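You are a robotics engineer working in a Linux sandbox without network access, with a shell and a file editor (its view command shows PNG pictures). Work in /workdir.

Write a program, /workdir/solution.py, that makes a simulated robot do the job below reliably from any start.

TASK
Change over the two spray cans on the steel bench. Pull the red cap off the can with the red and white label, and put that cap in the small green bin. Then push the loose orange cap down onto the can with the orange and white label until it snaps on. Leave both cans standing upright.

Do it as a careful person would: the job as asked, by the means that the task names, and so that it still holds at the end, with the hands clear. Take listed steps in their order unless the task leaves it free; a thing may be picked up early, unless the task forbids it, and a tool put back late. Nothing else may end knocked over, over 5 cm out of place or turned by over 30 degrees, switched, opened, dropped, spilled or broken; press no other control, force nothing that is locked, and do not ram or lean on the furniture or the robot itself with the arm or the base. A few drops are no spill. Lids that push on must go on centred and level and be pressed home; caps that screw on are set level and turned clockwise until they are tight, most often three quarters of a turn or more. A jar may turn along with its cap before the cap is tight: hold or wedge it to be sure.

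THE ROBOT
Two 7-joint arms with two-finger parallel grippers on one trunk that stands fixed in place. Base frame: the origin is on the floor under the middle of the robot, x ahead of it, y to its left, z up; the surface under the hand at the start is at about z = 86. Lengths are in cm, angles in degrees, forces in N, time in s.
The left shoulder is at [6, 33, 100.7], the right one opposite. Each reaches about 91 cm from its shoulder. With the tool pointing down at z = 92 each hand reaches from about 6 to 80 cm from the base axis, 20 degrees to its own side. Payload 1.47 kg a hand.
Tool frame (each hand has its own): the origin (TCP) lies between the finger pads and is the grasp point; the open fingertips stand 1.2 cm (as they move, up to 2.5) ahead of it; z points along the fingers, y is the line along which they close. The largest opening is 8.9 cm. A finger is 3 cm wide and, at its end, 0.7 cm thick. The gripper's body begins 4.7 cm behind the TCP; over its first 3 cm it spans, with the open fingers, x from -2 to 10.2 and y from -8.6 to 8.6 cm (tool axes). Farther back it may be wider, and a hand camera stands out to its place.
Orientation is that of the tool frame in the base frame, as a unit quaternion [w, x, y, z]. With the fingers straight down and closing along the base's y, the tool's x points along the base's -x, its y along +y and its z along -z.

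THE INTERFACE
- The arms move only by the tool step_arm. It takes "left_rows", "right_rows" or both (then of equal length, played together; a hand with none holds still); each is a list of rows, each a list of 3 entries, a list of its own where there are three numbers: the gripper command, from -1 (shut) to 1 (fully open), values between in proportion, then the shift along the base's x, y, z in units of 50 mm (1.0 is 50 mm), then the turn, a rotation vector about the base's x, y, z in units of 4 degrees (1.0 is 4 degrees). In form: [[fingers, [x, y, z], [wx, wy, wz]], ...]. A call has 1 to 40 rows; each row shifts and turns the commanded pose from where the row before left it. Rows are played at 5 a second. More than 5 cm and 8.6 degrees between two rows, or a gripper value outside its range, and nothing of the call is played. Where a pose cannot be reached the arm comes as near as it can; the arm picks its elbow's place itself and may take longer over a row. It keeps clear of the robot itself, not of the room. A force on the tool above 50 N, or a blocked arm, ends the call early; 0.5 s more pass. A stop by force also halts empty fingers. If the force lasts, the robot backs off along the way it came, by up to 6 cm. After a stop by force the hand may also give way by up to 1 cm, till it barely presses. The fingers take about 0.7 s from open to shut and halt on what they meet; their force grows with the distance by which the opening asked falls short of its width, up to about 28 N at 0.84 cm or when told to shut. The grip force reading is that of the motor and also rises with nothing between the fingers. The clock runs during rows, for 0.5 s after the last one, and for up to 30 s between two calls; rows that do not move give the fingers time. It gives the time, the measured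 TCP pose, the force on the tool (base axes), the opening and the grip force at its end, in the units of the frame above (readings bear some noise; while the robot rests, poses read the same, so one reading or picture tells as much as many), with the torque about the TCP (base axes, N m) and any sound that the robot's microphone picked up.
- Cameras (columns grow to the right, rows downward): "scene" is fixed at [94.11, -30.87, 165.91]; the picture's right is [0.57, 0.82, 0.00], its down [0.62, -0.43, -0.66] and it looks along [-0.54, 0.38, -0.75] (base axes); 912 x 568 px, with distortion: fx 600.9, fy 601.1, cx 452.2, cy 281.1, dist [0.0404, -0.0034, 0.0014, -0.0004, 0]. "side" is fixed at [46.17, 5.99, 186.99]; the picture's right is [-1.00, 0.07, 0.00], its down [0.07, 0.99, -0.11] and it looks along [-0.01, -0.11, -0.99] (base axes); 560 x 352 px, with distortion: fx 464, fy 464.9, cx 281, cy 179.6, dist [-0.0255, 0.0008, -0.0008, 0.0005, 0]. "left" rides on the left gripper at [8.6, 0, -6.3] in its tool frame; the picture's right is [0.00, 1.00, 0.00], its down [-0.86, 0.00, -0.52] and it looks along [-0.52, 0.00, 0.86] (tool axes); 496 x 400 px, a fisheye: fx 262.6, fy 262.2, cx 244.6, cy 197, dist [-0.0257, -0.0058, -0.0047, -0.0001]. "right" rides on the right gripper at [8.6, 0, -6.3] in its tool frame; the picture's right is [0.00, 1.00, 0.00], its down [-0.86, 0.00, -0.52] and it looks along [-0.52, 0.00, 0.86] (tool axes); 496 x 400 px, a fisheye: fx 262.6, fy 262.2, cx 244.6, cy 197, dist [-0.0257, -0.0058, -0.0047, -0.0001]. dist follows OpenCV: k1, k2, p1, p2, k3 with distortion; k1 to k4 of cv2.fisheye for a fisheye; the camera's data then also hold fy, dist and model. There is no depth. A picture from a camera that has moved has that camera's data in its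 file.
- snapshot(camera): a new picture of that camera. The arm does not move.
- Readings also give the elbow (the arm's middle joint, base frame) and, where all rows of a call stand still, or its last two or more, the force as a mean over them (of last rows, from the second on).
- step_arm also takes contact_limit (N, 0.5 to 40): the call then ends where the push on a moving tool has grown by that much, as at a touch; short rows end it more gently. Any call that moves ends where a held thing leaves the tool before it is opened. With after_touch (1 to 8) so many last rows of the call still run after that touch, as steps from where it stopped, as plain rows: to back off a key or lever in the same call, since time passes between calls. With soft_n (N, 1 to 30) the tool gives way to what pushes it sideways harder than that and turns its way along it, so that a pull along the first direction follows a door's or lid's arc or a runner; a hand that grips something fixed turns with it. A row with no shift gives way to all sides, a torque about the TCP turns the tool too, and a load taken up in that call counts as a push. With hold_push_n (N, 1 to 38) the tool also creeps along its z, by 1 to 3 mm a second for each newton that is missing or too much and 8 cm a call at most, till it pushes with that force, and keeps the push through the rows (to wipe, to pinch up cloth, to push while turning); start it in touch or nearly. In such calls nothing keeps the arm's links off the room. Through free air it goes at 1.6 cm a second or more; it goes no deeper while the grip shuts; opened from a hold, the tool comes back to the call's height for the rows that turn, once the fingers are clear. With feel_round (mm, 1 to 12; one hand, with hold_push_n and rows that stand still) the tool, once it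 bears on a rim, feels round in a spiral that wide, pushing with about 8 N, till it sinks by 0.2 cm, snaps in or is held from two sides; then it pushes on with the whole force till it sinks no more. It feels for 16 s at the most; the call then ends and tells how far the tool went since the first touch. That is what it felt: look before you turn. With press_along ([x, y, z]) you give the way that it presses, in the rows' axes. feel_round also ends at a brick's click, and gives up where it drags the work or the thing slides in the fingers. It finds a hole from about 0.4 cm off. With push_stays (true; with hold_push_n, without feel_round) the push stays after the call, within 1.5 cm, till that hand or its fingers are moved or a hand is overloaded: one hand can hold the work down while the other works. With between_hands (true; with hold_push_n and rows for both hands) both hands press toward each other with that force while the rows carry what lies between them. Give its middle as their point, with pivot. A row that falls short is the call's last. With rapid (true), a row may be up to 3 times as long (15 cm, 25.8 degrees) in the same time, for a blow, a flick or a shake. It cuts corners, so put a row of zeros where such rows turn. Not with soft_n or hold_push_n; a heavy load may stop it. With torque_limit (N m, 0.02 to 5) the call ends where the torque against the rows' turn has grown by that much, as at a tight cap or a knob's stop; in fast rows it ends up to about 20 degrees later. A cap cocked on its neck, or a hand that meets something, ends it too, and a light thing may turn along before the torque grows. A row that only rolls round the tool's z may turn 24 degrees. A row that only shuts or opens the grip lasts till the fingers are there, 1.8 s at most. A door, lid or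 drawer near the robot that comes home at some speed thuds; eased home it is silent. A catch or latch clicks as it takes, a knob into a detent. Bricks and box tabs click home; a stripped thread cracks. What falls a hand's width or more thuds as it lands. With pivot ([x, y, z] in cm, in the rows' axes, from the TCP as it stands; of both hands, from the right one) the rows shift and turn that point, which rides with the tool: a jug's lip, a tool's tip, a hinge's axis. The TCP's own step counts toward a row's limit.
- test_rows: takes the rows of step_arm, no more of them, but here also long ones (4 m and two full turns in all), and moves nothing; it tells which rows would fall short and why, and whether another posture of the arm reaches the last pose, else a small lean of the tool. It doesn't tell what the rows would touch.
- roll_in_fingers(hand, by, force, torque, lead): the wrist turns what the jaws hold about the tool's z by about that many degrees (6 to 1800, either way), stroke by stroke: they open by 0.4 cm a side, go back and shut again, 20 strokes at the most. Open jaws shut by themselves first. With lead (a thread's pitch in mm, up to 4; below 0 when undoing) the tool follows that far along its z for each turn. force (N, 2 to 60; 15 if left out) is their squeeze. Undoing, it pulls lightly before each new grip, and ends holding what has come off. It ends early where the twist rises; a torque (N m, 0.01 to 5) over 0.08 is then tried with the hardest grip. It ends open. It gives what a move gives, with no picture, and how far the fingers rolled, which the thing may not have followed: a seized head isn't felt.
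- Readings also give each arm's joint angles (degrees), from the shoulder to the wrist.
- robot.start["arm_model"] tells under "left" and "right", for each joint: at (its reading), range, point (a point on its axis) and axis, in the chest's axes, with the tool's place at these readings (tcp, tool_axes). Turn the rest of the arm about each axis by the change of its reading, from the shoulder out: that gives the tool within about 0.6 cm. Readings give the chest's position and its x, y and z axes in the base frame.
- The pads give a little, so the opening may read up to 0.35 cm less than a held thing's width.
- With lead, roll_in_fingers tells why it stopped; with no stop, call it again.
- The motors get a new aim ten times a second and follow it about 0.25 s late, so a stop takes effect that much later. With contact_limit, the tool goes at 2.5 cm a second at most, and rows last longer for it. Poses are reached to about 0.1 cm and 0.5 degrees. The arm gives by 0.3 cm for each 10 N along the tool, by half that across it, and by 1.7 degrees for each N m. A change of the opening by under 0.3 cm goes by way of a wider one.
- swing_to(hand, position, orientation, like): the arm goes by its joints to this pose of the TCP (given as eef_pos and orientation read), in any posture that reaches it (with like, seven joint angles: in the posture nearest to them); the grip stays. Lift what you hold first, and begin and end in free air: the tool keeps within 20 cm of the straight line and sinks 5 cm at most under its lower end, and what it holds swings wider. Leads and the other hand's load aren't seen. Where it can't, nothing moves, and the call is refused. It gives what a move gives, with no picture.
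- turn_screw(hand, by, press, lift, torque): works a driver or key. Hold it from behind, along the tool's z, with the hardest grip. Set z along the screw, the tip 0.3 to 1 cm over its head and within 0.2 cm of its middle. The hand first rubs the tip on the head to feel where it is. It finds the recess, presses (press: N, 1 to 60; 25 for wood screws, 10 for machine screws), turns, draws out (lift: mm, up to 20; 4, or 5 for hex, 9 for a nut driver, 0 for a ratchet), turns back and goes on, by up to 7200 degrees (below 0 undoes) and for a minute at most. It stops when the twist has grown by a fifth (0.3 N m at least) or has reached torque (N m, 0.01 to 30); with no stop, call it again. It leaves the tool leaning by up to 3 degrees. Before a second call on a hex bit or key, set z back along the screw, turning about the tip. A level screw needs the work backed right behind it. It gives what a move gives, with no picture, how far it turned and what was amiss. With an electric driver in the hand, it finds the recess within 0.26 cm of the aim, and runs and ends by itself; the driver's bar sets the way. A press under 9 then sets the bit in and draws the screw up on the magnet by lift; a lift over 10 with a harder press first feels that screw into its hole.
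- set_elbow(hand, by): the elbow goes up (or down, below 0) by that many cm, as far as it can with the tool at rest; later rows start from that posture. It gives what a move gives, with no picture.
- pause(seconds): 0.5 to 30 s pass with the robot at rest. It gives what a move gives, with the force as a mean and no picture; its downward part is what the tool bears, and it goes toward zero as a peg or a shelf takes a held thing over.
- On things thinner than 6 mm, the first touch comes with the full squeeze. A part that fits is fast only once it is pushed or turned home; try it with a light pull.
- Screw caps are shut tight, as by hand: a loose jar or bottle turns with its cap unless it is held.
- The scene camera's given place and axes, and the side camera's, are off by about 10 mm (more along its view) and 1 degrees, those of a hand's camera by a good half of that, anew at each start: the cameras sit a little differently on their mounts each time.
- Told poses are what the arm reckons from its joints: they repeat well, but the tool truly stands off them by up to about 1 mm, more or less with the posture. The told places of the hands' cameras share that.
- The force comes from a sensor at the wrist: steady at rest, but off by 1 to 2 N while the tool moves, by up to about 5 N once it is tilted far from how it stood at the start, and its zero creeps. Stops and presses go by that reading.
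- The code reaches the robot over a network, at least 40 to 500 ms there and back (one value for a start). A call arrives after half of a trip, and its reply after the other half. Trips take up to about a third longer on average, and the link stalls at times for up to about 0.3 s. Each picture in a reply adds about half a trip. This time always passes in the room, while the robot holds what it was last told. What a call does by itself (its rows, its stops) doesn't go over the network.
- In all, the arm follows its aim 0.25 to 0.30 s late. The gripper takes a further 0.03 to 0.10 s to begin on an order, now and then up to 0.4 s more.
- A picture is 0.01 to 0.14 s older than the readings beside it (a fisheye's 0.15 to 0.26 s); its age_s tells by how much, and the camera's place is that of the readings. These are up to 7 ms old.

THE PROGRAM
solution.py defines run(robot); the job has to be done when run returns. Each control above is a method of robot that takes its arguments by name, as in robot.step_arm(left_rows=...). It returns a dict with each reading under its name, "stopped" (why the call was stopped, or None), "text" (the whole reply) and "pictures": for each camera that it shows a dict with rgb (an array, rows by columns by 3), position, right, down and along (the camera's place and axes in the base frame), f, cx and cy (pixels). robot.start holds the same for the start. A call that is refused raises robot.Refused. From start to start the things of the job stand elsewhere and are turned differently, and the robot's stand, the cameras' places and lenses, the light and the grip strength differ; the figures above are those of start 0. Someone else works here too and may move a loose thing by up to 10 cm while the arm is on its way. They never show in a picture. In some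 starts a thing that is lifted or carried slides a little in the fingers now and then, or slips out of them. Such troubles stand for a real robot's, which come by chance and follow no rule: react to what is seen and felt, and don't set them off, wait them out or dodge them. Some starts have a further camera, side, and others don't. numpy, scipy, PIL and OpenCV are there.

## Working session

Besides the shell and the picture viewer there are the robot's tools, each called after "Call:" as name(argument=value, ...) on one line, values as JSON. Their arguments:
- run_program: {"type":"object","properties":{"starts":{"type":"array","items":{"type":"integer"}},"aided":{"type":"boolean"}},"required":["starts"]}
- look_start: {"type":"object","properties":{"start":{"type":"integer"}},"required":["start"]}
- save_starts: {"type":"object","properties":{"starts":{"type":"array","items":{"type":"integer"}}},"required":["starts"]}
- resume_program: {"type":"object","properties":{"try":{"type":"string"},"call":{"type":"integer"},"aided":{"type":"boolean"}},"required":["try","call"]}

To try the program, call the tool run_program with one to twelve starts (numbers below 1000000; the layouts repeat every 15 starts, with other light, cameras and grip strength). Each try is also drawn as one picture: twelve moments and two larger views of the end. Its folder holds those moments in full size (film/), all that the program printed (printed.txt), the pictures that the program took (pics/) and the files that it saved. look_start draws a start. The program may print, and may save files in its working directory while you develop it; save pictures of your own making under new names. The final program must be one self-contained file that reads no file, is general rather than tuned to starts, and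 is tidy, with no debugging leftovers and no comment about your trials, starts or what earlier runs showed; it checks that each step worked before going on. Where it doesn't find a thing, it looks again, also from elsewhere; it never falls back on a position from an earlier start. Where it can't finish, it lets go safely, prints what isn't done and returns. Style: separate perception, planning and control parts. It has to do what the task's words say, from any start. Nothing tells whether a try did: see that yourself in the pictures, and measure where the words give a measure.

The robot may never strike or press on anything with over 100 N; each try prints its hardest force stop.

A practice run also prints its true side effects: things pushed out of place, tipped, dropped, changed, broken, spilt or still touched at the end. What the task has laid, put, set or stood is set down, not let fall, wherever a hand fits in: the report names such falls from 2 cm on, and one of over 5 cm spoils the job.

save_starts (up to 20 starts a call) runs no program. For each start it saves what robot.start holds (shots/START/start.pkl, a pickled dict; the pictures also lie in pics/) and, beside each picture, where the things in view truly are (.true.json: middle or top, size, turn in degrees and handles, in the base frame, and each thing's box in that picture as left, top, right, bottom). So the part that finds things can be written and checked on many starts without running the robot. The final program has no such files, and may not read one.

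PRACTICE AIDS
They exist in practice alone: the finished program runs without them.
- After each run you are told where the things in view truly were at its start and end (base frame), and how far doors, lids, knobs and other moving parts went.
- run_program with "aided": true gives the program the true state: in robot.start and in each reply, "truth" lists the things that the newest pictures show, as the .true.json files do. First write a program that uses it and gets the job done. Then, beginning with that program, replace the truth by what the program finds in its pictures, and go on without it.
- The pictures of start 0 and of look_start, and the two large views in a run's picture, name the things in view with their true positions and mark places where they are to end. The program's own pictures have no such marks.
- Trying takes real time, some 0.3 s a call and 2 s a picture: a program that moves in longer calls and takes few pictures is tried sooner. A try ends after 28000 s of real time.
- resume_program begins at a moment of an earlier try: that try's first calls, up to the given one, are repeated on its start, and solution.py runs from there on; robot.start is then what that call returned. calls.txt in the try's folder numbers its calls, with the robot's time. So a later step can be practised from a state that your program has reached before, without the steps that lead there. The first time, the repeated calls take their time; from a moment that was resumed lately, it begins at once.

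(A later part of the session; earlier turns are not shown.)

```bash
cd /workdir && wc -l src/*.py && cat src/a_geometry.py
```

```text
  303 src/a_geometry.py
  394 src/b_perception.py
  308 src/c_planning.py
  121 src/d_control.py
  305 src/e_job.py
 1431 total
"""Change over two spray cans: red cap off and into the bin, orange cap snapped on.

The file has five parts: geometry, perception, planning, control and the job itself.
Lengths are in cm, angles in degrees and forces in N, in the robot's base frame.
"""
import itertools
from dataclasses import dataclass, replace

import cv2
import numpy as np
from scipy.spatial.transform import Rotation

# ======================================================================================
# Geometry: the things, the tool's pose and the arms
# ======================================================================================

HANDS = ("left", "right")
OTHER = {"left": "right", "right": "left"}
UP = np.array([0.0, 0.0, 1.0])

BENCH = 86.0
RADIUS = 3.3                         # of the cans and of their caps
CAN_HEIGHT = 16.2                    # to the top of the nozzle
CAN_SHOULDER = 13.0                  # where the rim of a seated cap lies
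CAN_BAND = (0.3, 1.65)               # the coloured band round the foot of a label
CAP_HEIGHT = 4.6
BIN_HEIGHT = 6.0
BIN_FLOOR = 0.5
BIN_RIM = np.array([9.4, 6.9])       # half sizes: outside the rim,
BIN_MOUTH = np.array([8.2, 5.7])     # inside the rim,
BIN_FOOT = np.array([7.8, 5.3])      # and outside the foot
BIN_TAPER = 0.15                     # the walls' slope
CAP_ON_BENCH = BENCH + CAP_HEIGHT / 2        # heights of a cap's middle
CAP_ON_CAN = CAP_ON_BENCH + CAN_SHOULDER
FULL_OPENING = 8.9

LEVEL_TOOL = np.array([[0.0, 0.0, 1.0], [0.0, -1.0, 0.0], [1.0, 0.0, 0.0]])


@dataclass
class Thing:
    """A can, cap or bin. Its place is a cap's middle, or the middle of a can's or bin's foot."""
    kind: str
    colour: str
    place: np.ndarray
    axes: np.ndarray
    upright: bool = True             # stands level at a known height

    @property
    def name(self):
        return f"{self.colour} {self.kind}"

    @property
    def axis(self):
        """The direction of the thing's top."""
        return self.axes[:, 2]

    def local(self, points):
        return (points - self.place) @ self.axes

    def contains(self, point):
        """Whether this is a bin with the point in it, below its rim."""
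        return self.kind == "bin" and (np.abs(self.local(point)) < [*BIN_MOUTH, BIN_HEIGHT]).all()

    def shift_to(self, later):
        """About how far the thing's parts are from where they are in its later pose."""
        lever = BIN_RIM[0] * self.axes[:, 0] if self.kind == "bin" else RADIUS * self.axis
        turned = np.cross(lever, later.axes[:, 0 if self.kind == "bin" else 2])
        return length(later.place - self.place) + length(turned)

    def distance(self, points):
        """Distance from points to the thing's surface, negative inside."""
        p = self.local(points)
        z = p[..., 2]
        if self.kind == "bin":
            outside = (np.abs(p[..., :2]) - BIN_RIM).max(-1)
            inside = (BIN_MOUTH - np.abs(p[..., :2])).min(-1)
            inside -= BIN_TAPER * np.maximum(BIN_HEIGHT - z, 0)
            return corner_distance(np.maximum(outside, inside), z - BIN_HEIGHT)
        out = np.hypot(p[..., 0], p[..., 1])
        if self.kind == "cap":
            return corner_distance(out - RADIUS, np.abs(z) - CAP_HEIGHT / 2)
        return np.minimum(corner_distance(out - RADIUS, z - CAN_SHOULDER),
                          corner_distance(out - 0.65 * RADIUS, z - CAN_HEIGHT))


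def corner_distance(a, b):
    """Signed distance to a solid that is bounded by two surfaces at right angles."""
    return np.hypot(np.maximum(a, 0), np.maximum(b, 0)) + np.minimum(np.maximum(a, b), 0)


def length(vectors):
    return np.linalg.norm(vectors, axis=-1)


def unit(vectors):
    return vectors / np.maximum(length(vectors), 1e-9)[..., None]


def turn(vector):
    """Rotation matrix of a rotation vector in radians."""
    return Rotation.from_rotvec(vector).as_matrix()


def frame_about(axis):
    """Right-handed axes (as columns) whose third is the given direction."""
    z = unit(axis)
    x = unit(np.cross(np.where(np.abs(z[..., 1:2]) < 0.9, [0.0, 1.0, 0.0], UP), z))
    return np.stack([x, np.cross(z, x), z], -1)


def ring(radius, z, angles):
    angles = np.radians(angles)
    return np.stack([radius * np.cos(angles), radius * np.sin(angles), np.full(len(angles), z)], -1)


def rectangle(half, z, per_side=1):
    corners = np.array([[1, 1], [-1, 1], [-1, -1], [1, -1], [1, 1]]) * half
    sides = [np.linspace(a, b, per_side, endpoint=False) for a, b in zip(corners, corners[1:])]
    return np.column_stack([np.vstack(sides), np.full(4 * per_side, z)])


def bearing(vector):
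    return np.degrees(np.arctan2(vector[1], vector[0]))


def tool_axes(poses):
    """Axes of the tool at poses (x, y, z, heading, bank, pitch).

    At pitch 0 the fingers lie level along the heading with the camera on top, at pitch 90 they
    point down. Bank tilts the line along which they close.
    """
    poses = np.asarray(poses, float)
    turns = Rotation.from_euler("ZXY", poses[..., 3:].reshape(-1, 3), degrees=True).as_matrix()
    return turns.reshape(poses.shape[:-1] + (3, 3)) @ LEVEL_TOOL


def tool_pose(position, quaternion):
    """The pose (x, y, z, heading, bank, pitch) of a reading."""
    axes = Rotation.from_quat(np.roll(quaternion, -1)).as_matrix()
    return np.r_[position, Rotation.from_matrix(axes @ LEVEL_TOOL.T).as_euler("ZXY", degrees=True)]


def shifted(poses, by):
    poses = np.array(poses, float)
    poses[..., :3] += by
    return poses


def sample_path(keys, shift, angle):
    """Poses along paths through key poses (..., k, 6), in steps of at most shift and angle.

    Returns the poses, the first key among them, and the index of every key.
    """
    legs = np.diff(keys, axis=-2)
    steps = np.maximum(length(legs[..., :3]) / shift, length(legs[..., 3:]) / angle)
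    steps = np.maximum(np.ceil(np.atleast_2d(steps).max(0)), 1).astype(int)
    parts = [keys[..., :1, :]]
    for i, count in enumerate(steps):
        share = np.arange(1, count + 1)[:, None] / count
        parts.append(keys[..., i, None, :] + share * legs[..., i, None, :])
    return np.concatenate(parts, -2), np.r_[0, np.cumsum(steps)]


def balls_along(start, end, radius):
    """Balls (x, y, z, radius) that fill a capsule."""
    count = int(np.ceil(length(np.subtract(end, start)) / (1.1 * radius))) + 1
    return np.column_stack([np.linspace(start, end, count), np.full(count, radius)])


def hand_balls(opening):
    """Balls in the tool frame that fill the gripper and the last link at this opening."""
    pad = opening / 2
    tip = 2.6 - 0.068 * pad ** 2
    capsules = [
        ((0.4, -2.4, -7.4), (0.4, 2.4, -7.4), 2.8),          # body
        ((0.0, -1.8, -11.0), (0.0, 1.8, -11.0), 3.4),
        ((-1.1, -3.8, -5.7), (-1.1, 3.8, -5.7), 1.2),
        ((1.9, -3.8, -5.7), (1.9, 3.8, -5.7), 1.2),
        ((0.0, 0.0, -14.0), (0.0, 0.0, -26.0), 4.2),         # flange and last link
        ((9.1, 0.0, -8.2), (9.1, 0.0, -8.2), 2.0),           # camera and its stalk
        ((5.0, 0.0, -11.0), (7.0, 0.0, -9.8), 1.1)]
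    for side in (-1, 1):
        finger, knuckle = side * (pad + 0.6), side * (pad + 3.1)
        capsules += [
            ((0.9, finger, tip - 0.6), (0.9, finger, tip - 4.0), 0.7),
            ((-0.9, finger, tip - 0.6), (-0.9, finger, tip - 4.0), 0.7),
            ((0.0, side * (pad + 1.0), tip - 4.3), (0.0, knuckle, tip - 7.4), 1.4),
            ((0.0, side * (pad + 2.0), -8.0), (0.0, side * (pad + 2.0), -8.0), 1.4),
            ((-4.6, side * 0.8, -9.1), (-4.6, side * 0.8, -10.6), 1.4),      # box on the back
            ((0.0, side * 4.0, -16.5), (0.0, side * 4.0, -16.5), 1.5)]       # connector
    return np.vstack([balls_along(*capsule) for capsule in capsules])


def carried(balls, places, axes):
    """Balls given in a frame, at that frame's places (..., 3) and axes (..., 3, 3)."""
    centres = balls[:, :3] @ np.swapaxes(axes, -1, -2) + places[..., None, :]
    return np.concatenate([centres, np.broadcast_to(balls[:, 3:], centres.shape[:-1] + (1,))], -1)


class Arm:
    """Kinematics and rough shape of one arm, for many postures (n, 7) at once."""

    def __init__(self, start, hand):
        model = start["arm_model"][hand]
        chest, chest_axes = np.array(start["chest position"]), np.array(start["chest axes"])
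        self.home = np.array(model["at"])
        self.low, self.high = np.array(model["range"]).T
        self.points = np.array(model["point"]) @ chest_axes + chest
        self.hinges = unit(np.array(model["axis"]) @ chest_axes)
        self.tcp = np.array(model["tcp"]) @ chest_axes + chest
        self.tool = (np.array(model["tool_axes"]) @ chest_axes).T
        self.shoulder, _, upper, elbow, wrist, _, _ = self.points
        self.span = length(elbow - self.shoulder) + length(wrist - elbow)
        in_tool = (wrist - self.tcp) @ self.tool
        self.wrist_back, self.wrist_aside = -in_tool[2], length(in_tool[:2])
        self.side = np.sign(self.shoulder[1])            # the arms are mirror images
        back = self.hinges[4] * np.sign((elbow - wrist) @ self.hinges[4])
        elbow_out, wrist_out = self.side * self.hinges[[3, 5]]
        heel = self.tcp - (self.wrist_back + 1.5) * self.tool[:, 2]
        self.links = [(1, balls_along(self.shoulder, upper, 8.0)),
                      (3, balls_along(elbow - 2 * elbow_out, elbow + 7 * elbow_out, 6.5)),
                      (3, balls_along(elbow + 7 * elbow_out, wrist + 26 * back + 7 * elbow_out, 5.5)),
                      (3, balls_along(wrist + 27 * back, wrist + 16 * back, 4.9)),
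                      (4, balls_along(wrist + 12 * back + 3.5 * wrist_out,
                                      wrist + 4 * back + 6.5 * wrist_out, 4.2)),
                      (4, balls_along(wrist - 2.2 * wrist_out, wrist + 5.4 * wrist_out, 4.8)),
                      (5, balls_along((wrist + heel) / 2, heel, 5.0))]

    def frames(self, joints):
        """How each link has turned (n, 7, 3, 3) and shifted (n, 7, 3) from the home posture."""
        angles = np.radians(joints - self.home)[..., None, None]
        rotation, shift = np.eye(3), np.zeros(3)
        rotations, shifts = [], []
        for i, (point, hinge) in enumerate(zip(self.points, self.hinges)):
            cross = np.cross(np.eye(3), hinge)
            step = (np.eye(3) + np.sin(angles[:, i]) * cross
                    + (1 - np.cos(angles[:, i])) * (cross @ cross))
            shift = shift + (rotation @ (point - step @ point)[..., None])[..., 0]
            rotation = rotation @ step
            rotations.append(rotation)
            shifts.append(shift)
        return np.stack(rotations, 1), np.stack(shifts, 1)

    def balls(self, joints, tool_balls):
        """Balls (..., m, 4) that fill the tool and the links at postures (..., 7)."""
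        rotations, shifts = self.frames(joints.reshape(-1, 7))
        last = rotations[:, 6]
        parts = [carried(tool_balls, last @ self.tcp + shifts[:, 6], last @ self.tool)]
        parts += [carried(balls, shifts[:, i], rotations[:, i]) for i, balls in self.links]
        return np.concatenate(parts, 1).reshape(joints.shape[:-1] + (-1, 4))

    def spare_reach(self, poses):
        """By how much the wrist could go farther from the shoulder, in the best posture."""
        ahead = tool_axes(poses)[..., 2]
        heel = poses[..., :3] - self.wrist_back * ahead - self.shoulder
        along = (heel * ahead).sum(-1)
        across = length(heel - along[..., None] * ahead)
        return self.span - np.hypot(along, across - self.wrist_aside)

    def follow(self, joints, paths):
        """Postures (n, s, 7) along paths (n, s, 6), by least joint motion as the robot moves.

        Also gives the ease (n, s) at each: the degrees left to the nearest joint limit or to the
        stretched arm, negative where the pose is missed or the joints would have to race.
        """
        axes = tool_axes(paths)
        joints = np.tile(joints, (len(paths), 1))
        postures, ease = [], []
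        for step in range(paths.shape[1]):
            before = joints
            for _ in range(3):
                rotations, shifts = self.frames(joints)
                points = (rotations @ self.points[..., None])[..., 0] + shifts
                hinges = (rotations @ self.hinges[..., None])[..., 0]
                tcp = rotations[:, 6] @ self.tcp + shifts[:, 6]
                twist = np.cross(rotations[:, 6] @ self.tool, axes[:, step], axis=1).sum(2) / 2
                error = np.hstack([paths[:, step, :3] - tcp, 25 * twist])
                effect = np.concatenate([np.cross(hinges, tcp[:, None] - points), 25 * hinges], 2)
                normal = np.swapaxes(effect, 1, 2) @ effect + 0.05 * np.eye(6)
                change = np.degrees(effect @ np.linalg.solve(normal, error[..., None]))[..., 0]
                joints = joints + change / np.maximum(np.abs(change).max(1, keepdims=True) / 20, 1)
            stretch = np.minimum(length(points[:, 4] - self.shoulder) / self.span, 1)
            room = np.minimum(np.minimum(joints - self.low, self.high - joints).min(1),
                              2 * np.degrees(np.arccos(stretch)) - 4)
            missed = (length(error) > 0.3) | (np.abs(joints - before).max(1) > 35)
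            postures.append(joints)
            ease.append(np.where(missed, -np.inf, room))
        return np.stack(postures, 1), np.stack(ease, 1)


@dataclass
class Stance:
    """One arm as it stands."""
    arm: Arm
    pose: np.ndarray
    joints: np.ndarray
    opening: float

    def balls(self):
        return self.arm.balls(self.joints, hand_balls(self.opening))
```

```bash
cd /workdir && cat src/c_planning.py
```

```text
# ======================================================================================
# Planning: many ways to reach a goal are rated for clearance and for the joints' ease.
# An approach is a few stations (tool poses) that end at the goal; a route leads to the first.
# ======================================================================================

HOVER = 5.5                          # lifts fingers or a held cap clear of a cap or nozzle
GRIP_HIGH = 0.8                      # a cap is gripped this far above its middle
HOLD_HEIGHT = BENCH + 9.3
RELEASE_OPENING = 7.7
LEAST_GAP = 0.35
LEAST_EASE = 3.0
CLUTTER = 4.4                        # flat parts up to this height may lie anywhere on the bench
REAR_CORNER = 60.0                   # no camera watches beside the stand: keep |y| - x under this
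# Pitches of a grasp, each with how far the cap sits toward the fingertips. Flat ones reach farthest.
PITCHES = {90: 0, 75: 0, 60: 0.3, 52: 1.2, 45: 1.3, 38: 1.4, 30: 1.4, 105: 0, 115: 0.3}
HEADINGS = np.arange(0, 360, 10)


@dataclass
class Load:
    """A cap in a hand, with its pose in the tool frame."""
    hand: str
    cap: Thing

    @classmethod
    def taken(cls, hand, pose, cap):
        axes = tool_axes(pose)
        return cls(hand, replace(cap, place=(cap.place - pose[:3]) @ axes, axes=axes.T @ cap.axes,
                                 upright=False))

    def at(self, pose):
        """The cap in the base frame when the tool is at this pose."""
        axes = tool_axes(pose)
        return replace(self.cap, place=pose[:3] + axes @ self.cap.place, axes=axes @ self.cap.axes)

    def pitch(self, lean=0.0):
        """The tool's pitch at which the cap leans forward by that angle."""
        ahead, _, up = LEVEL_TOOL @ self.cap.axis
        return (lean - bearing((up, ahead)) + 90) % 360 - 90

    def poses(self, places, headings, lean=0.0):
        """Tool poses that bring the cap's middle to each of the places, at each heading."""
        poses = np.array([[*place, heading, 0.0, self.pitch(lean)]
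                          for place in places for heading in headings])
        return shifted(poses, -tool_axes(poses) @ self.cap.place)

    def balls(self):
        middles = np.vstack([ring(2.3, z, np.arange(0, 360, 45)) for z in (-1.3, 1.3)])
        return carried(np.insert(middles, 3, 1.3, axis=1), self.cap.place, self.cap.axes)


@dataclass
class Plan:
    hand: str
    route: np.ndarray
    stations: np.ndarray


def from_above(poses, heights):
    """Approaches that come straight down to the poses, with stations at these heights over them."""
    return np.stack([shifted(poses, height * UP) for height in (*heights, 0.0)], 1)


def holds(can, arm):
    """Approaches from the side, with level fingers, to the body of a can."""
    ahead = bearing(can.place - arm.shoulder)
    poses = np.array([[*can.place[:2], HOLD_HEIGHT, ahead + aside, 0.0, pitch]
                      for aside in range(-100, 101, 10) for pitch in (5, 9)])
    back = -ring(1.0, 0.0, poses[:, 3])
    high = shifted(poses, 6 * back + 15 * UP) + [0, 0, 0, 0, 0, 8]
    return np.stack([high, shifted(poses, 6.5 * back), shifted(poses, 3 * back), poses], 1)


def grasps(cap):
    """Approaches from above to a cap in any pose, with the fingers closing across its axis."""
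    point = cap.place + GRIP_HIGH * cap.axis * cap.axis[2]
    poses = np.array([[*point, bearing(cap.axis) + heading, 0.0, pitch]
                      for heading in HEADINGS for pitch in PITCHES])
    axes = tool_axes(poses)
    poses = shifted(poses, -axes[..., 2] * np.tile(list(PITCHES.values()), len(HEADINGS))[:, None])
    return from_above(poses[np.abs(axes[..., 1] @ cap.axis) < 0.15], (2 * HOVER, HOVER))


def resting_height(lean):
    """Height of a cap's middle over what it rests on."""
    return np.abs(ring(1.0, 0.0, [lean])[0, :2]) @ [CAP_HEIGHT / 2, RADIUS]


def into_bin(load, bin_):
    """Approaches that bring a held cap down to the bin's floor, or as near to it as may be.

    Returns them with costs that favour the floor itself and its middle.
    """
    lean = min((0, 90, 180, 270), key=lambda lean: abs(load.pitch(lean) - 72))
    spots = np.array(list(itertools.product((0, -1.8, 1.8, -3.5, 3.5), (0, -1.1, 1.1),
                                            (0, 0.7, 1.4, 2.6, 3.8))))
    floor = bin_.place + (BIN_FLOOR + resting_height(lean)) * UP
    poses = load.poses(floor + spots @ bin_.axes.T, bearing(bin_.axes[:, 0]) + HEADINGS, lean)
    spots = np.repeat(spots, len(HEADINGS), axis=0)
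    over_rim = BIN_HEIGHT - BIN_FLOOR + 1.5 - spots[:, 2:]
    return from_above(poses, [over_rim]), spots ** 2 @ [0.05, 0.5, 1.0] + 3 * spots[:, 2]


def onto_can(load, can):
    """Approaches that bring a held cap level onto a can, and their costs."""
    poses = load.poses([[*can.place[:2], CAP_ON_CAN]], HEADINGS)
    return from_above(poses, (HOVER,)), np.zeros(len(poses))


def onto_bench(load, things):
    """Approaches that set a held cap down in a free spot among the things, and their costs.

    A cap that can't be stood upright is laid on its side rather than on its top.
    """
    among = np.mean([thing.place for thing in things], 0)
    middle = np.array([among[0] - 12, among[1], BENCH])
    spots = middle + np.vstack([ring(r, 0.0, np.arange(0, 360, 45)) for r in (4, 9, 14)])
    room = np.min([thing.distance(spots + UP) for thing in things], 0)
    room[[any(thing.contains(spot + UP) for thing in things) for spot in spots]] = 0
    spots = spots[np.argsort(0.1 * length(spots - middle) - np.minimum(room, 11))[:5]]
    leans = {0: 0.0, 90: 4.0, 270: 4.0, 105: 5.0, 255: 5.0, 180: 30.0}
    poses = [load.poses(spots + resting_height(lean) * UP, HEADINGS, lean) for lean in leans]
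    return from_above(np.vstack(poses), (HOVER,)), np.repeat(list(leans.values()), len(poses[0]))


def lookouts(arm, variant):
    """Poses beside the work from which the hand's camera sees it; each variant from elsewhere."""
    x, y, z, heading, pitch = ((48, 37, 116, -55, 45), (64, 26, 120, -70, 60),
                               (54, 22, 124, 0, 55))[variant]
    return np.array([[[x + ahead, arm.side * (y + out), z + out, arm.side * heading, 0.0, pitch]]
                     for out in (0, 6) for ahead in (0, 6, -6)])


@dataclass
class World:
    """What a plan has to reckon with."""
    stances: dict
    things: list
    bumps: list                      # tool poses that something unseen kept a hand from reaching


class Planner:
    """Plans the moves of one hand among the things and the other arm."""

    def __init__(self, hand, world, opening=FULL_OPENING, load=None):
        self.hand, self.stance, self.arm = hand, world.stances[hand], world.stances[hand].arm
        self.things, self.bumps = world.things, world.bumps
        other = world.stances.get(OTHER[hand])
        self.other = other.balls() if other else np.zeros((0, 4))
        self.tool = hand_balls(opening)
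        self.laden_tool = np.vstack([self.tool, load.balls()]) if load else self.tool

    def gaps(self, balls):
        """Least gaps from balls (..., m, 4) to the bench, rear corners, other arm and things."""
        centres, radii = balls[..., :3], balls[..., 3]
        x, y, z = np.ascontiguousarray(np.moveaxis(centres, -1, 0), np.float32)
        to_arm = np.full(radii.shape, 50, np.float32)
        for cx, cy, cz, radius in self.other.astype(np.float32):
            np.minimum(to_arm, np.sqrt((x - cx) ** 2 + (y - cy) ** 2 + (z - cz) ** 2) - radius, to_arm)
        distances = [z - BENCH, np.maximum((REAR_CORNER - np.abs(y) + x) / np.sqrt(2), x), to_arm]
        distances += [thing.distance(centres) for thing in self.things]
        return np.stack([(distance - radii).min(-1) for distance in distances], -1)

    def wariness(self, poses):
        """Cost of poses (..., 6) for being like those at which a hand was blocked."""
        cost = np.zeros(poses.shape[:-1])
        for bump in self.bumps:
            across = np.sin(np.radians(poses[..., 3] - bump[3]))
            cost += 20 * np.exp(-(length(poses[..., :3] - bump[:3]) / 5) ** 2 - (across / 0.5) ** 2)
        return cost

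    def crowding(self, balls):
        """Cost of the tightest places along approaches, given by their balls (n, s, m, 4)."""
        gaps = self.gaps(balls).min(1)
        bulky = np.where(balls[..., 3] > 1, balls[..., 2] - balls[..., 3], np.inf).min((1, 2))
        cost = 2 * np.maximum(BENCH + CLUTTER - bulky, 0)
        cost += (6 * np.exp(-np.maximum(gaps[:, 1:], 0) / 1.2)).sum(1)
        return np.where(gaps.min(1) < LEAST_GAP, np.inf, cost)

    def screen(self, approaches, costs):
        """Add rough costs to those given, from the hand's shape and the arm's length alone."""
        spare = self.arm.spare_reach(approaches).min(1)
        costs = np.where(spare > 0.3, costs + 3 * np.exp(-np.abs(spare) / 2), np.inf)
        costs += self.wariness(approaches).max(1)
        left = np.isfinite(costs)
        if left.any():
            poses, _ = sample_path(approaches[left], 4.0, 15)
            costs[left] += self.crowding(carried(self.tool, poses[..., :3], tool_axes(poses)))
        return costs

    def rate(self, approaches, costs):
        """The approaches that the arm can follow, best first, with costs and final postures."""
        screened = self.screen(approaches, costs)
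        best = [i for i in np.argsort(screened)[:120] if np.isfinite(screened[i])]
        if not best:
            return approaches[:0], np.zeros(0), np.zeros((0, 7))
        here = self.stance.pose
        approaches, costs = np.tile(approaches[best], (2, 1, 1)), np.tile(costs[best], 2)
        windings = np.floor((approaches[:, 0, 3] - here[3]) / 360) + np.repeat([0, 1], len(best))
        approaches[..., 3] -= 360 * windings[:, None]
        path, marks = sample_path(np.insert(approaches, 0, here, axis=1), 3.0, 10)
        postures, ease = self.arm.follow(self.stance.joints, path)
        effort = np.abs(np.diff(postures, axis=1)).sum((1, 2))
        postures, ease = postures[:, marks[1]:], ease[:, marks[1]:].min(1)
        costs = costs + self.crowding(self.arm.balls(postures, self.tool)) + 0.003 * effort
        costs += np.where(ease < LEAST_EASE, np.inf, 4 * np.exp(-np.abs(ease) / 12))
        costs += 3 * np.exp(-np.abs(postures[..., 5]).min(1) / 12)     # a straight wrist flips
        order = [i for i in np.argsort(costs) if np.isfinite(costs[i])]
        return approaches[order], costs[order], postures[order, -1]

    def least_cost(self, approaches, costs):
        return min(self.rate(approaches, costs)[1], default=np.inf)

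    def detours(self, goal):
        """Key poses (n, 5, 6) of ways to the goal: backing off or not, rising, and swerving."""
        here, routes = self.stance.pose, []
        for back, height, early, late in itertools.product((0, 7), (0, 24, 31), (0, 0.3), (0.7, 1)):
            out = shifted(here, -back * tool_axes(here)[:, 2])
            vias = out + np.outer((early, late), goal - out)
            vias[:, 2] = np.maximum(vias[:, 2], BENCH + height)
            routes.append([here, out, *vias, goal])
        swerves = np.random.default_rng(0).normal(size=(2 * len(routes), 2, 6)) * [7, 7, 3, 20, 0, 15]
        routes = np.tile(routes, (3, 1, 1))
        routes[-len(swerves):, 2:4] += swerves
        return routes

    def route(self, goal):
        """Key poses of the best way through free air to the goal, or None."""
        routes = self.detours(goal)
        path, _ = sample_path(routes, 2.5, 10)
        postures, ease = self.arm.follow(self.stance.joints, path)
        able = ease.min(1) >= min(LEAST_EASE, ease[0, 0] - 0.5)
        if not able.any():
            return None
        routes, path, postures, ease = routes[able], path[able], postures[able], ease[able]
        balls = self.arm.balls(postures, self.laden_tool)
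        gaps = self.gaps(balls)
        steps = length(np.diff(path, axis=1) * [1, 1, 1, 0.2, 0.2, 0.2])
        lowest = (balls[:, 1:, :len(self.laden_tool)] @ [0, 0, 1, -1]).min(2)
        toll = 0.05 + 0.15 * (lowest < CAP_ON_CAN + 4)       # a can may be moved into the way
        toll += (2 * np.exp(-np.maximum(gaps[:, 1:], 0) / 1.5)).sum(2)
        toll += 0.3 * np.exp(-np.abs(ease[:, 1:]) / 10) + self.wariness(path[:, 1:])
        costs = (toll * steps).sum(1) + 0.003 * np.abs(np.diff(postures, axis=1)).sum((1, 2))
        allowed = np.minimum(np.minimum(gaps[:, 0], gaps[:, -1]) - 0.2, 1.2)
        allowed = np.maximum(allowed, np.minimum(gaps[:, 0] - 0.2, LEAST_GAP))
        costs[(gaps.min(1) < allowed).any(1)] = np.inf
        return routes[costs.argmin(), 1:] if np.isfinite(costs.min()) else None

    def plans(self, approaches, costs):
        """Whole plans for the best few approaches, best first."""
        rated = self.rate(approaches, costs)[0]
        for rank in (0, 1, 2, 4, 8, 16, 32, 64):
            route = self.route(rated[rank, 0]) if rank < len(rated) else None
            if route is not None:
                yield Plan(self.hand, route, rated[rank])


def grasp_costs(hand, world, cap, approaches, sequel):
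    """Costs of grasps: for leaning, and for the sequel, which gives the approaches of a load."""
    others = [thing for thing in world.things if thing is not cap]
    planner = Planner(hand, World({hand: world.stances[hand]}, others, []), RELEASE_OPENING)
    poses = approaches[:, -1]
    costs = 0.02 * np.abs(poses[:, 5] - 88)
    for pitch in np.unique(poses[:, 5]):
        alike = poses[:, 5] == pitch
        for facing in (-1, 1) if abs(cap.axis[2]) < 0.98 else (0,):
            group = alike & (facing * ring(1.0, 0.0, poses[:, 3]) @ cap.axis >= 0)
            if group.any():
                load = Load.taken(hand, poses[group][0], cap)
                after = planner.least_cost(*sequel(load))
                if np.isinf(after):  # the cap would have to be set down and taken anew
                    after = 30 + planner.least_cost(*onto_bench(load, others))
                costs[group] += after
    return costs


def pick_plans(hands, world, cap, sequel):
    """Plans for one of these hands to grasp a cap in a way that suits the sequel."""
    approaches, options = grasps(cap), []
    for hand in hands:
        planner = Planner(hand, world)
        costs = grasp_costs(hand, world, cap, approaches, sequel)
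        options.append((planner.least_cost(approaches, costs), planner, costs))
    for _, planner, costs in sorted(options, key=lambda option: option[0]):
        yield from planner.plans(approaches, costs)


def hold_plans(world, cap, sequel):
    """Plans for a hand to hold the can under a cap, so that the other can take the cap."""
    pulls, options = grasps(cap), []
    for holder in HANDS:
        puller = OTHER[holder]
        pull_costs = grasp_costs(puller, world, cap, pulls, sequel)
        planner = Planner(holder, world)
        approaches = holds(cap, planner.arm)
        rated = zip(*planner.rate(approaches, np.zeros(len(approaches))))
        for stations, cost, joints in itertools.islice(rated, 14):
            holding = Stance(planner.arm, stations[-1], joints, 2 * RADIUS)
            then = replace(world, stances={**world.stances, holder: holding})
            cost += Planner(puller, then).least_cost(pulls, pull_costs)
            if np.isfinite(cost):
                options.append((cost, planner, stations))
    for _, planner, stations in sorted(options, key=lambda option: option[0]):
        route = planner.route(stations[0])
        if route is not None:
            yield Plan(planner.hand, route, stations)
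```

```bash
cd /workdir && cat src/d_control.py src/e_job.py
```

```text
# ======================================================================================
# Control: key poses become rows for the robot, and its replies become readings.
# ======================================================================================

TRAVEL, CARRY, CLOSE, GENTLE, CREEP = 3.5, 2.0, 1.2, 0.3, 0.1      # cm a row
MOST_ROWS = 40
STIFFNESS = 16.0                     # N for each cm by which a blocked tool lags its aim


class Trouble(Exception):
    """A step didn't work out."""


class Control:
    def __init__(self, robot):
        self.robot, self.reading = robot, robot.start
        self.arms = {hand: Arm(robot.start, hand) for hand in HANDS}
        self.cameras = [camera for camera in CAMERAS if camera in robot.start["pictures"]]
        self.fingers = dict.fromkeys(HANDS, 1.0)
        self.headings = dict.fromkeys(HANDS, 0.0)
        self.sounds = ""
        self.bumps = []

    def pose(self, hand):
        """The tool's pose, with its heading wound like the one last asked for."""
        pose = tool_pose(self.reading[f"{hand}_eef_pos"], self.reading[f"{hand}_orientation"])
        pose[3] += 360 * round((self.headings[hand] - pose[3]) / 360)
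        return pose

    def opening(self, hand):
        return self.reading[f"{hand}_grip_width"]

    def grips(self, hand):
        """Whether the fingers are shut on something as wide as a can or a cap."""
        return self.fingers[hand] < 0 and abs(self.opening(hand) - 2 * RADIUS) < 0.6

    def stances(self):
        return {hand: Stance(arm, self.pose(hand), np.array(self.reading[f"{hand}_joint angles"]),
                             self.opening(hand)) for hand, arm in self.arms.items()}

    def pictures(self, cameras):
        return {camera: self.robot.snapshot(camera=camera)["pictures"][camera]
                for camera in cameras if camera in self.cameras}

    def path(self, hand, keys, shift, angle=7.5):
        """Poses, a row apart, from the present one through the key poses."""
        return sample_path(np.vstack([self.pose(hand), keys]), shift, angle)[0]

    def rows(self, hand, poses):
        turns = Rotation.from_matrix(tool_axes(poses))
        turns = np.degrees((turns[1:] * turns[:-1].inv()).as_rotvec())
        return [[self.fingers[hand], (step / 5).tolist(), (twist / 4).tolist()]
                for step, twist in zip(np.diff(poses[:, :3], axis=0), turns)]

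    def still(self, hand, count):
        return [[self.fingers[hand], [0, 0, 0], [0, 0, 0]]] * count

    def play(self, hand, rows, **limits):
        """Play rows; returns why they were stopped, or None."""
        for first in range(0, len(rows), MOST_ROWS):
            batch = {f"{hand}_rows": rows[first:first + MOST_ROWS]}
            try:
                self.reading = self.robot.step_arm(**batch, **limits)
            except self.robot.Refused as refusal:
                raise Trouble(f"a move of the {hand} hand was refused: {refusal}") from refusal
            self.sounds += str(self.reading.get("heard", ""))
            if self.reading["stopped"]:
                break
        return self.reading["stopped"]

    def can_follow(self, plan):
        """Whether the robot itself agrees that it can go through a plan's poses."""
        keys = np.vstack([plan.route, plan.stations[1:]])
        for coarse in itertools.count(1):
            rows = self.rows(plan.hand, self.path(plan.hand, keys, 4 * coarse, 10 * coarse))
            if len(rows) <= MOST_ROWS:
                return "fall short" not in self.robot.test_rows(**{f"{plan.hand}_rows": rows})["text"]

    def move(self, hand, keys, speed, **limits):
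        """Go through key poses and come to rest; anything that prevents it is trouble."""
        poses = self.path(hand, keys, speed)
        stopped = self.play(hand, self.rows(hand, poses) + self.still(hand, 1), **limits)
        now = self.pose(hand)
        off = length(poses[:, :3] - now[:3]) + length(tool_axes(poses) - tool_axes(now)).sum(1) * 5
        reached = off.argmin()
        self.headings[hand] = poses[reached, 3]
        if stopped and "left the tool" not in stopped:
            self.bumps.append(poses[min(reached + 1, len(poses) - 1)])
            back = poses[max(reached - 2, 0)]
            self.play(hand, self.rows(hand, self.path(hand, back, CLOSE)))
        if stopped or off[-1] > 1.2:
            raise Trouble(f"the {hand} hand didn't arrive: {stopped or 'it fell short'}")

    def touch(self, hand, depth, force, speed=GENTLE):
        """Go straight down by depth at the most; tells whether that force ended the move."""
        rows = self.rows(hand, self.path(hand, shifted(self.pose(hand), -depth * UP), speed))
        return bool(self.play(hand, rows, contact_limit=force))

    def ease_off(self, hand, unladen):
        """Take back a downward push, until the tool bears about what it did unladen."""
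        for _ in range(4):
            push = unladen - self.weigh(hand)
            if push < 2:
                break
            self.play(hand, [[self.fingers[hand], [0, 0, push / STIFFNESS / 5 / 4], [0, 0, 0]]] * 4)

    def set_fingers(self, hand, opening):
        self.fingers[hand] = 2 * opening / FULL_OPENING - 1
        self.play(hand, self.still(hand, 3))

    def weigh(self, hand):
        """The downward force on the tool at rest."""
        self.play(hand, self.still(hand, 3))
        return -self.reading[f"{hand}_wrist_force"][2]

    def heard(self, sound):
        """Whether that sound was among those picked up since the last time of asking."""
        sounds, self.sounds = self.sounds, ""
        return sound in sounds


# ======================================================================================
# The job: every step starts from what is seen and felt, so it can be taken up again
# after a slip or after something was moved.
# ======================================================================================

ATTEMPTS = 8
MOVED = 1.2                          # a thing seen this far from where it was calls for a new plan
BUMP, PULL_LIMIT, PRESS = 6.0, 35.0, 24.0        # forces


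class Moved(Trouble):
    """Something is no longer where the plan took it to be."""


class Job:
    def __init__(self, robot):
        self.control, self.perception = Control(robot), Perception()
        self.things, self.seen, self.load = {}, set(), None
        self.snapped = False
        self.take_in(robot.start["pictures"])

    # Looking

    def take_in(self, pictures):
        """Update the things, and the pose of a held cap, from these pictures."""
        stances, load = self.control.stances(), self.load
        if load:
            self.things[load.cap.name] = load.at(stances[load.hand].pose)
        balls = np.vstack([stance.balls() for stance in stances.values()])
        found = self.perception.locate(pictures, balls, self.things, load and load.cap.name)
        for colour in ("red", "orange"):
            cap = found.get(f"{colour} cap")
            if cap and cap.upright and abs(cap.place[2] - CAP_ON_CAN) < 1:
                found[f"{colour} can"] = replace(cap, kind="can", place=np.r_[cap.place[:2], BENCH])
        self.things.update(found)
        self.seen = set(found)
        if load and load.cap.name in found:
            self.load = Load.taken(load.hand, stances[load.hand].pose, found[load.cap.name])

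    def look(self, *needed):
        self.take_in(self.control.pictures(CAMERAS))
        missing = [name for name in needed if name not in self.seen]
        if missing:
            raise Trouble(f"not in sight: the {', the '.join(missing)}")

    def survey(self, *needed):
        """Draw the hands aside and look, from other places too until the things are seen."""
        for variant in range(3):
            for hand in sorted(HANDS, key=lambda hand: self.control.pose(hand)[2]):
                self.stand_aside(hand, variant)
            self.look()
            if self.seen.issuperset(needed):
                return
        self.look(*needed)

    def check_unmoved(self, planned_for):
        for thing in planned_for:
            if thing.shift_to(self.things[thing.name]) > MOVED:
                raise Moved(f"the {thing.name} has moved")

    def standing(self):
        """The things that are not in a hand."""
        return [thing for name, thing in self.things.items()
                if not (self.load and name == self.load.cap.name)]

    def world(self):
        return World(self.control.stances(), self.standing(), self.control.bumps)

    def on_can(self, colour):
        cap, can = self.things.get(f"{colour} cap"), self.things.get(f"{colour} can")
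        return bool(cap and can and cap.axis[2] > 0.97
                    and length(cap.place - [*can.place[:2], CAP_ON_CAN]) < 1.0)

    def red_done(self):
        cap, bin_ = self.things.get("red cap"), self.things.get("green bin")
        held = self.load and self.load.cap.colour == "red"
        return bool(cap and bin_ and not held and bin_.contains(cap.place))

    def orange_done(self):
        return self.snapped and self.on_can("orange")

    # Moving about

    def travel(self, plans):
        """Go to the first station of the first plan that the robot can follow."""
        for plan in plans:
            if self.control.can_follow(plan):
                laden = self.load and self.load.hand == plan.hand
                self.control.move(plan.hand, plan.route, CARRY if laden else TRAVEL)
                return plan
        raise Trouble("no clear way was found")

    def planner(self, hand):
        load = self.load if self.load and self.load.hand == hand else None
        opening = RELEASE_OPENING if load else self.control.opening(hand)
        return Planner(hand, self.world(), opening, load)

    def stand_aside(self, hand, variant=0):
        poses = lookouts(self.control.arms[hand], variant)
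        if length(poses[:, 0, :3] - self.control.pose(hand)[:3]).min() > 1:
            self.travel(self.planner(hand).plans(poses, np.arange(len(poses)) / 2))

    def close_in(self, plans, name):
        """Follow an approach to a thing, looking again at every station, and shut the fingers."""
        planned_for, place = self.standing(), self.things[name].place
        plan = self.travel(plans)
        self.look(name)
        self.check_unmoved(planned_for)
        for station in plan.stations[1:]:
            goal = shifted(station, self.things[name].place - place)
            self.control.move(plan.hand, goal, CLOSE, contact_limit=BUMP)
            self.look()
            self.check_unmoved(planned_for)
        self.control.set_fingers(plan.hand, 0)
        if not self.control.grips(plan.hand):
            raise Trouble(f"the {plan.hand} hand got no grip at the {name}")
        return plan.hand

    def grasp(self, hands, name, sequel):
        plans = pick_plans(hands, self.world(), self.things[name], sequel)
        hand = self.close_in(plans, name)
        self.load = Load.taken(hand, self.control.pose(hand), self.things[name])
        return hand

    def lift(self, hand, height, speed=CLOSE, **limits):
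        self.control.move(hand, shifted(self.control.pose(hand), height * UP), speed, **limits)

    def check_load(self):
        self.control.weigh(self.load.hand)
        if not self.control.grips(self.load.hand):
            raise Trouble(f"the {self.load.cap.name} has slipped out")

    def bring_over(self, sequel, target=None):
        """Carry the held cap over its goal, making up for sliding; returns the way left down."""
        hand, name = self.load.hand, self.load.cap.name
        self.look()
        self.check_load()
        planned_for = self.standing()
        plan = self.travel(self.planner(hand).plans(*sequel(self.load)))
        hover, goal = plan.stations
        place = self.load.at(hover).place - (self.things[target].place if target else 0)
        lean = hover[5] - self.load.pitch()
        for _ in range(4):
            self.look(name, *filter(None, [target]))
            self.check_load()
            self.check_unmoved(planned_for)
            over = place + (self.things[target].place if target else 0)
            pose = self.load.poses([over], [hover[3]], lean)[0]
            change = pose - self.control.pose(hand)
            if abs(change[5]) > 8:
                raise Moved(f"the {name} has turned in the fingers")
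            self.control.move(hand, pose, CLOSE)
            if length(change[:3]) < 0.4 and abs(change[5]) < 4:
                break
        return hover[2] - goal[2]

    def let_go(self, hand, rise=HOVER):
        """Open the fingers and draw them up and out."""
        if self.load and self.load.hand == hand:
            self.things[self.load.cap.name] = self.load.at(self.control.pose(hand))
            self.load = None
        self.control.set_fingers(hand, RELEASE_OPENING)
        self.lift(hand, rise)
        self.control.set_fingers(hand, FULL_OPENING)

    def set_down(self, sequel, target=None):
        """Lower the held cap until it bears on something, or the hand fits no deeper; let go."""
        hand = self.load.hand
        depth = self.bring_over(sequel, target)
        top = self.control.pose(hand)[2]
        self.control.touch(hand, depth + 0.3, 4.0)
        self.check_load()
        sunk = top - self.control.pose(hand)[2]
        if sunk < depth - 1.2:
            self.lift(hand, sunk)
            raise Trouble(f"the {self.load.cap.name} met something on its way down")
        self.let_go(hand, sunk)

    def can_reach(self, sequel):
        return len(self.planner(self.load.hand).rate(*sequel(self.load))[0]) > 0

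    def to_bin(self, load):
        return into_bin(load, self.things["green bin"])

    def to_can(self, load):
        return onto_can(load, self.things["orange can"])

    def to_bench(self, load):
        return onto_bench(load, self.standing())

    # The steps

    def pull_red_cap(self):
        """One hand holds the can by its body while the other pulls the cap straight up."""
        plans = hold_plans(self.world(), self.things["red cap"], self.to_bin)
        holder = self.close_in(plans, "red cap")
        puller = self.grasp([OTHER[holder]], "red cap", self.to_bin)
        unladen = self.control.weigh(puller)
        self.lift(puller, HOVER, GENTLE, contact_limit=PULL_LIMIT)
        if not self.control.heard("pop") and self.control.weigh(puller) > unladen + 2.5:
            raise Trouble("the red cap didn't come off")
        self.release_can(holder)
        self.stand_aside(holder)

    def release_can(self, holder):
        """Make sure that the can bears on the bench, open the fingers and back them off."""
        self.control.touch(holder, 0.2, 3.0, CREEP)
        self.control.set_fingers(holder, FULL_OPENING)
        pose = self.control.pose(holder)
        self.control.move(holder, shifted(pose, -ring(6.5, 0.0, [pose[3]])[0]), CLOSE)

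    def bin_red_cap(self):
        if not self.load and self.on_can("red"):
            self.pull_red_cap()
        elif not self.load:
            self.lift(self.grasp(HANDS, "red cap", self.to_bin), 2 * HOVER)
        if self.can_reach(self.to_bin):
            self.set_down(self.to_bin, "green bin")
        else:
            self.set_down(self.to_bench)

    def press_orange_cap(self, depth):
        """Lower the cap over the can's dome, which centres it, and push until it snaps."""
        hand = self.load.hand
        seat = self.control.pose(hand)[2] - depth
        unladen = self.control.weigh(hand)
        self.control.heard("snap")
        self.control.touch(hand, depth + 1.0, BUMP)
        self.check_load()
        if self.control.pose(hand)[2] > seat + 1.6:
            self.lift(hand, seat + HOVER - self.control.pose(hand)[2])
            raise Trouble("the orange cap didn't go over the can")
        self.control.touch(hand, 3.8, PRESS, CREEP)
        self.snapped = self.control.heard("snap")
        self.control.ease_off(hand, unladen)
        if not self.snapped:         # a cap that is fast takes the can's weight along
            self.lift(hand, 0.6, CREEP)
            self.snapped = self.control.weigh(hand) > unladen + 1.5
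            self.control.touch(hand, 0.9, 4.0, CREEP)
        self.let_go(hand)

    def cap_orange_can(self):
        if not self.load:
            loosely_on = self.on_can("orange")
            hand = self.grasp(HANDS, "orange cap", self.to_can)
            if loosely_on:
                self.press_orange_cap(0.0)
                return
            self.lift(hand, 2 * HOVER)
        if self.can_reach(self.to_can):
            self.press_orange_cap(self.bring_over(self.to_can, "orange can"))
        else:
            self.set_down(self.to_bench)

    def sort_out_hands(self):
        """After trouble: forget a cap that is lost, and open each hand that carries none."""
        if self.load and not self.control.grips(self.load.hand):
            del self.things[self.load.cap.name]
            self.load = None
        for hand in HANDS:
            if self.control.fingers[hand] < 1 and not (self.load and self.load.hand == hand):
                self.control.set_fingers(hand, FULL_OPENING)

    def pursue(self, step, done, needed):
        """Work at a step until it is seen to be done, or the attempts are used up."""
        fresh = False
        for _ in range(ATTEMPTS):
            try:
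                self.sort_out_hands()
                if not fresh:
                    self.survey(*needed)
                    if done():
                        return True
                fresh = False
                step()
            except Trouble as trouble:
                print(f"Trying again: {trouble}.")
                fresh = isinstance(trouble, Moved) and self.load is not None
        return False

    def finish(self):
        """Put down what is still held, clear the hands and say how things stand."""
        for _ in range(3):
            try:
                self.sort_out_hands()
                if self.load:
                    self.set_down(self.to_bench)
                for hand in HANDS:
                    self.stand_aside(hand)
                break
            except Trouble as trouble:
                print(f"While clearing the hands: {trouble}.")
        checks = {"the red cap is not in the bin": self.red_done(),
                  "the orange cap is not snapped on": self.orange_done(),
                  "the red can isn't seen standing": "red can" in self.seen,
                  "the orange can isn't seen standing": "orange can" in self.seen}
        undone = [fault for fault, fine in checks.items() if not fine]
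        print(f"Not done: {'; '.join(undone)}." if undone else "Done.")


def run(robot):
    job = Job(robot)
    if job.pursue(job.bin_red_cap, job.red_done, ("red cap", "red can", "green bin")):
        job.pursue(job.cap_orange_can, job.orange_done, ("orange cap", "orange can"))
    job.finish()
```

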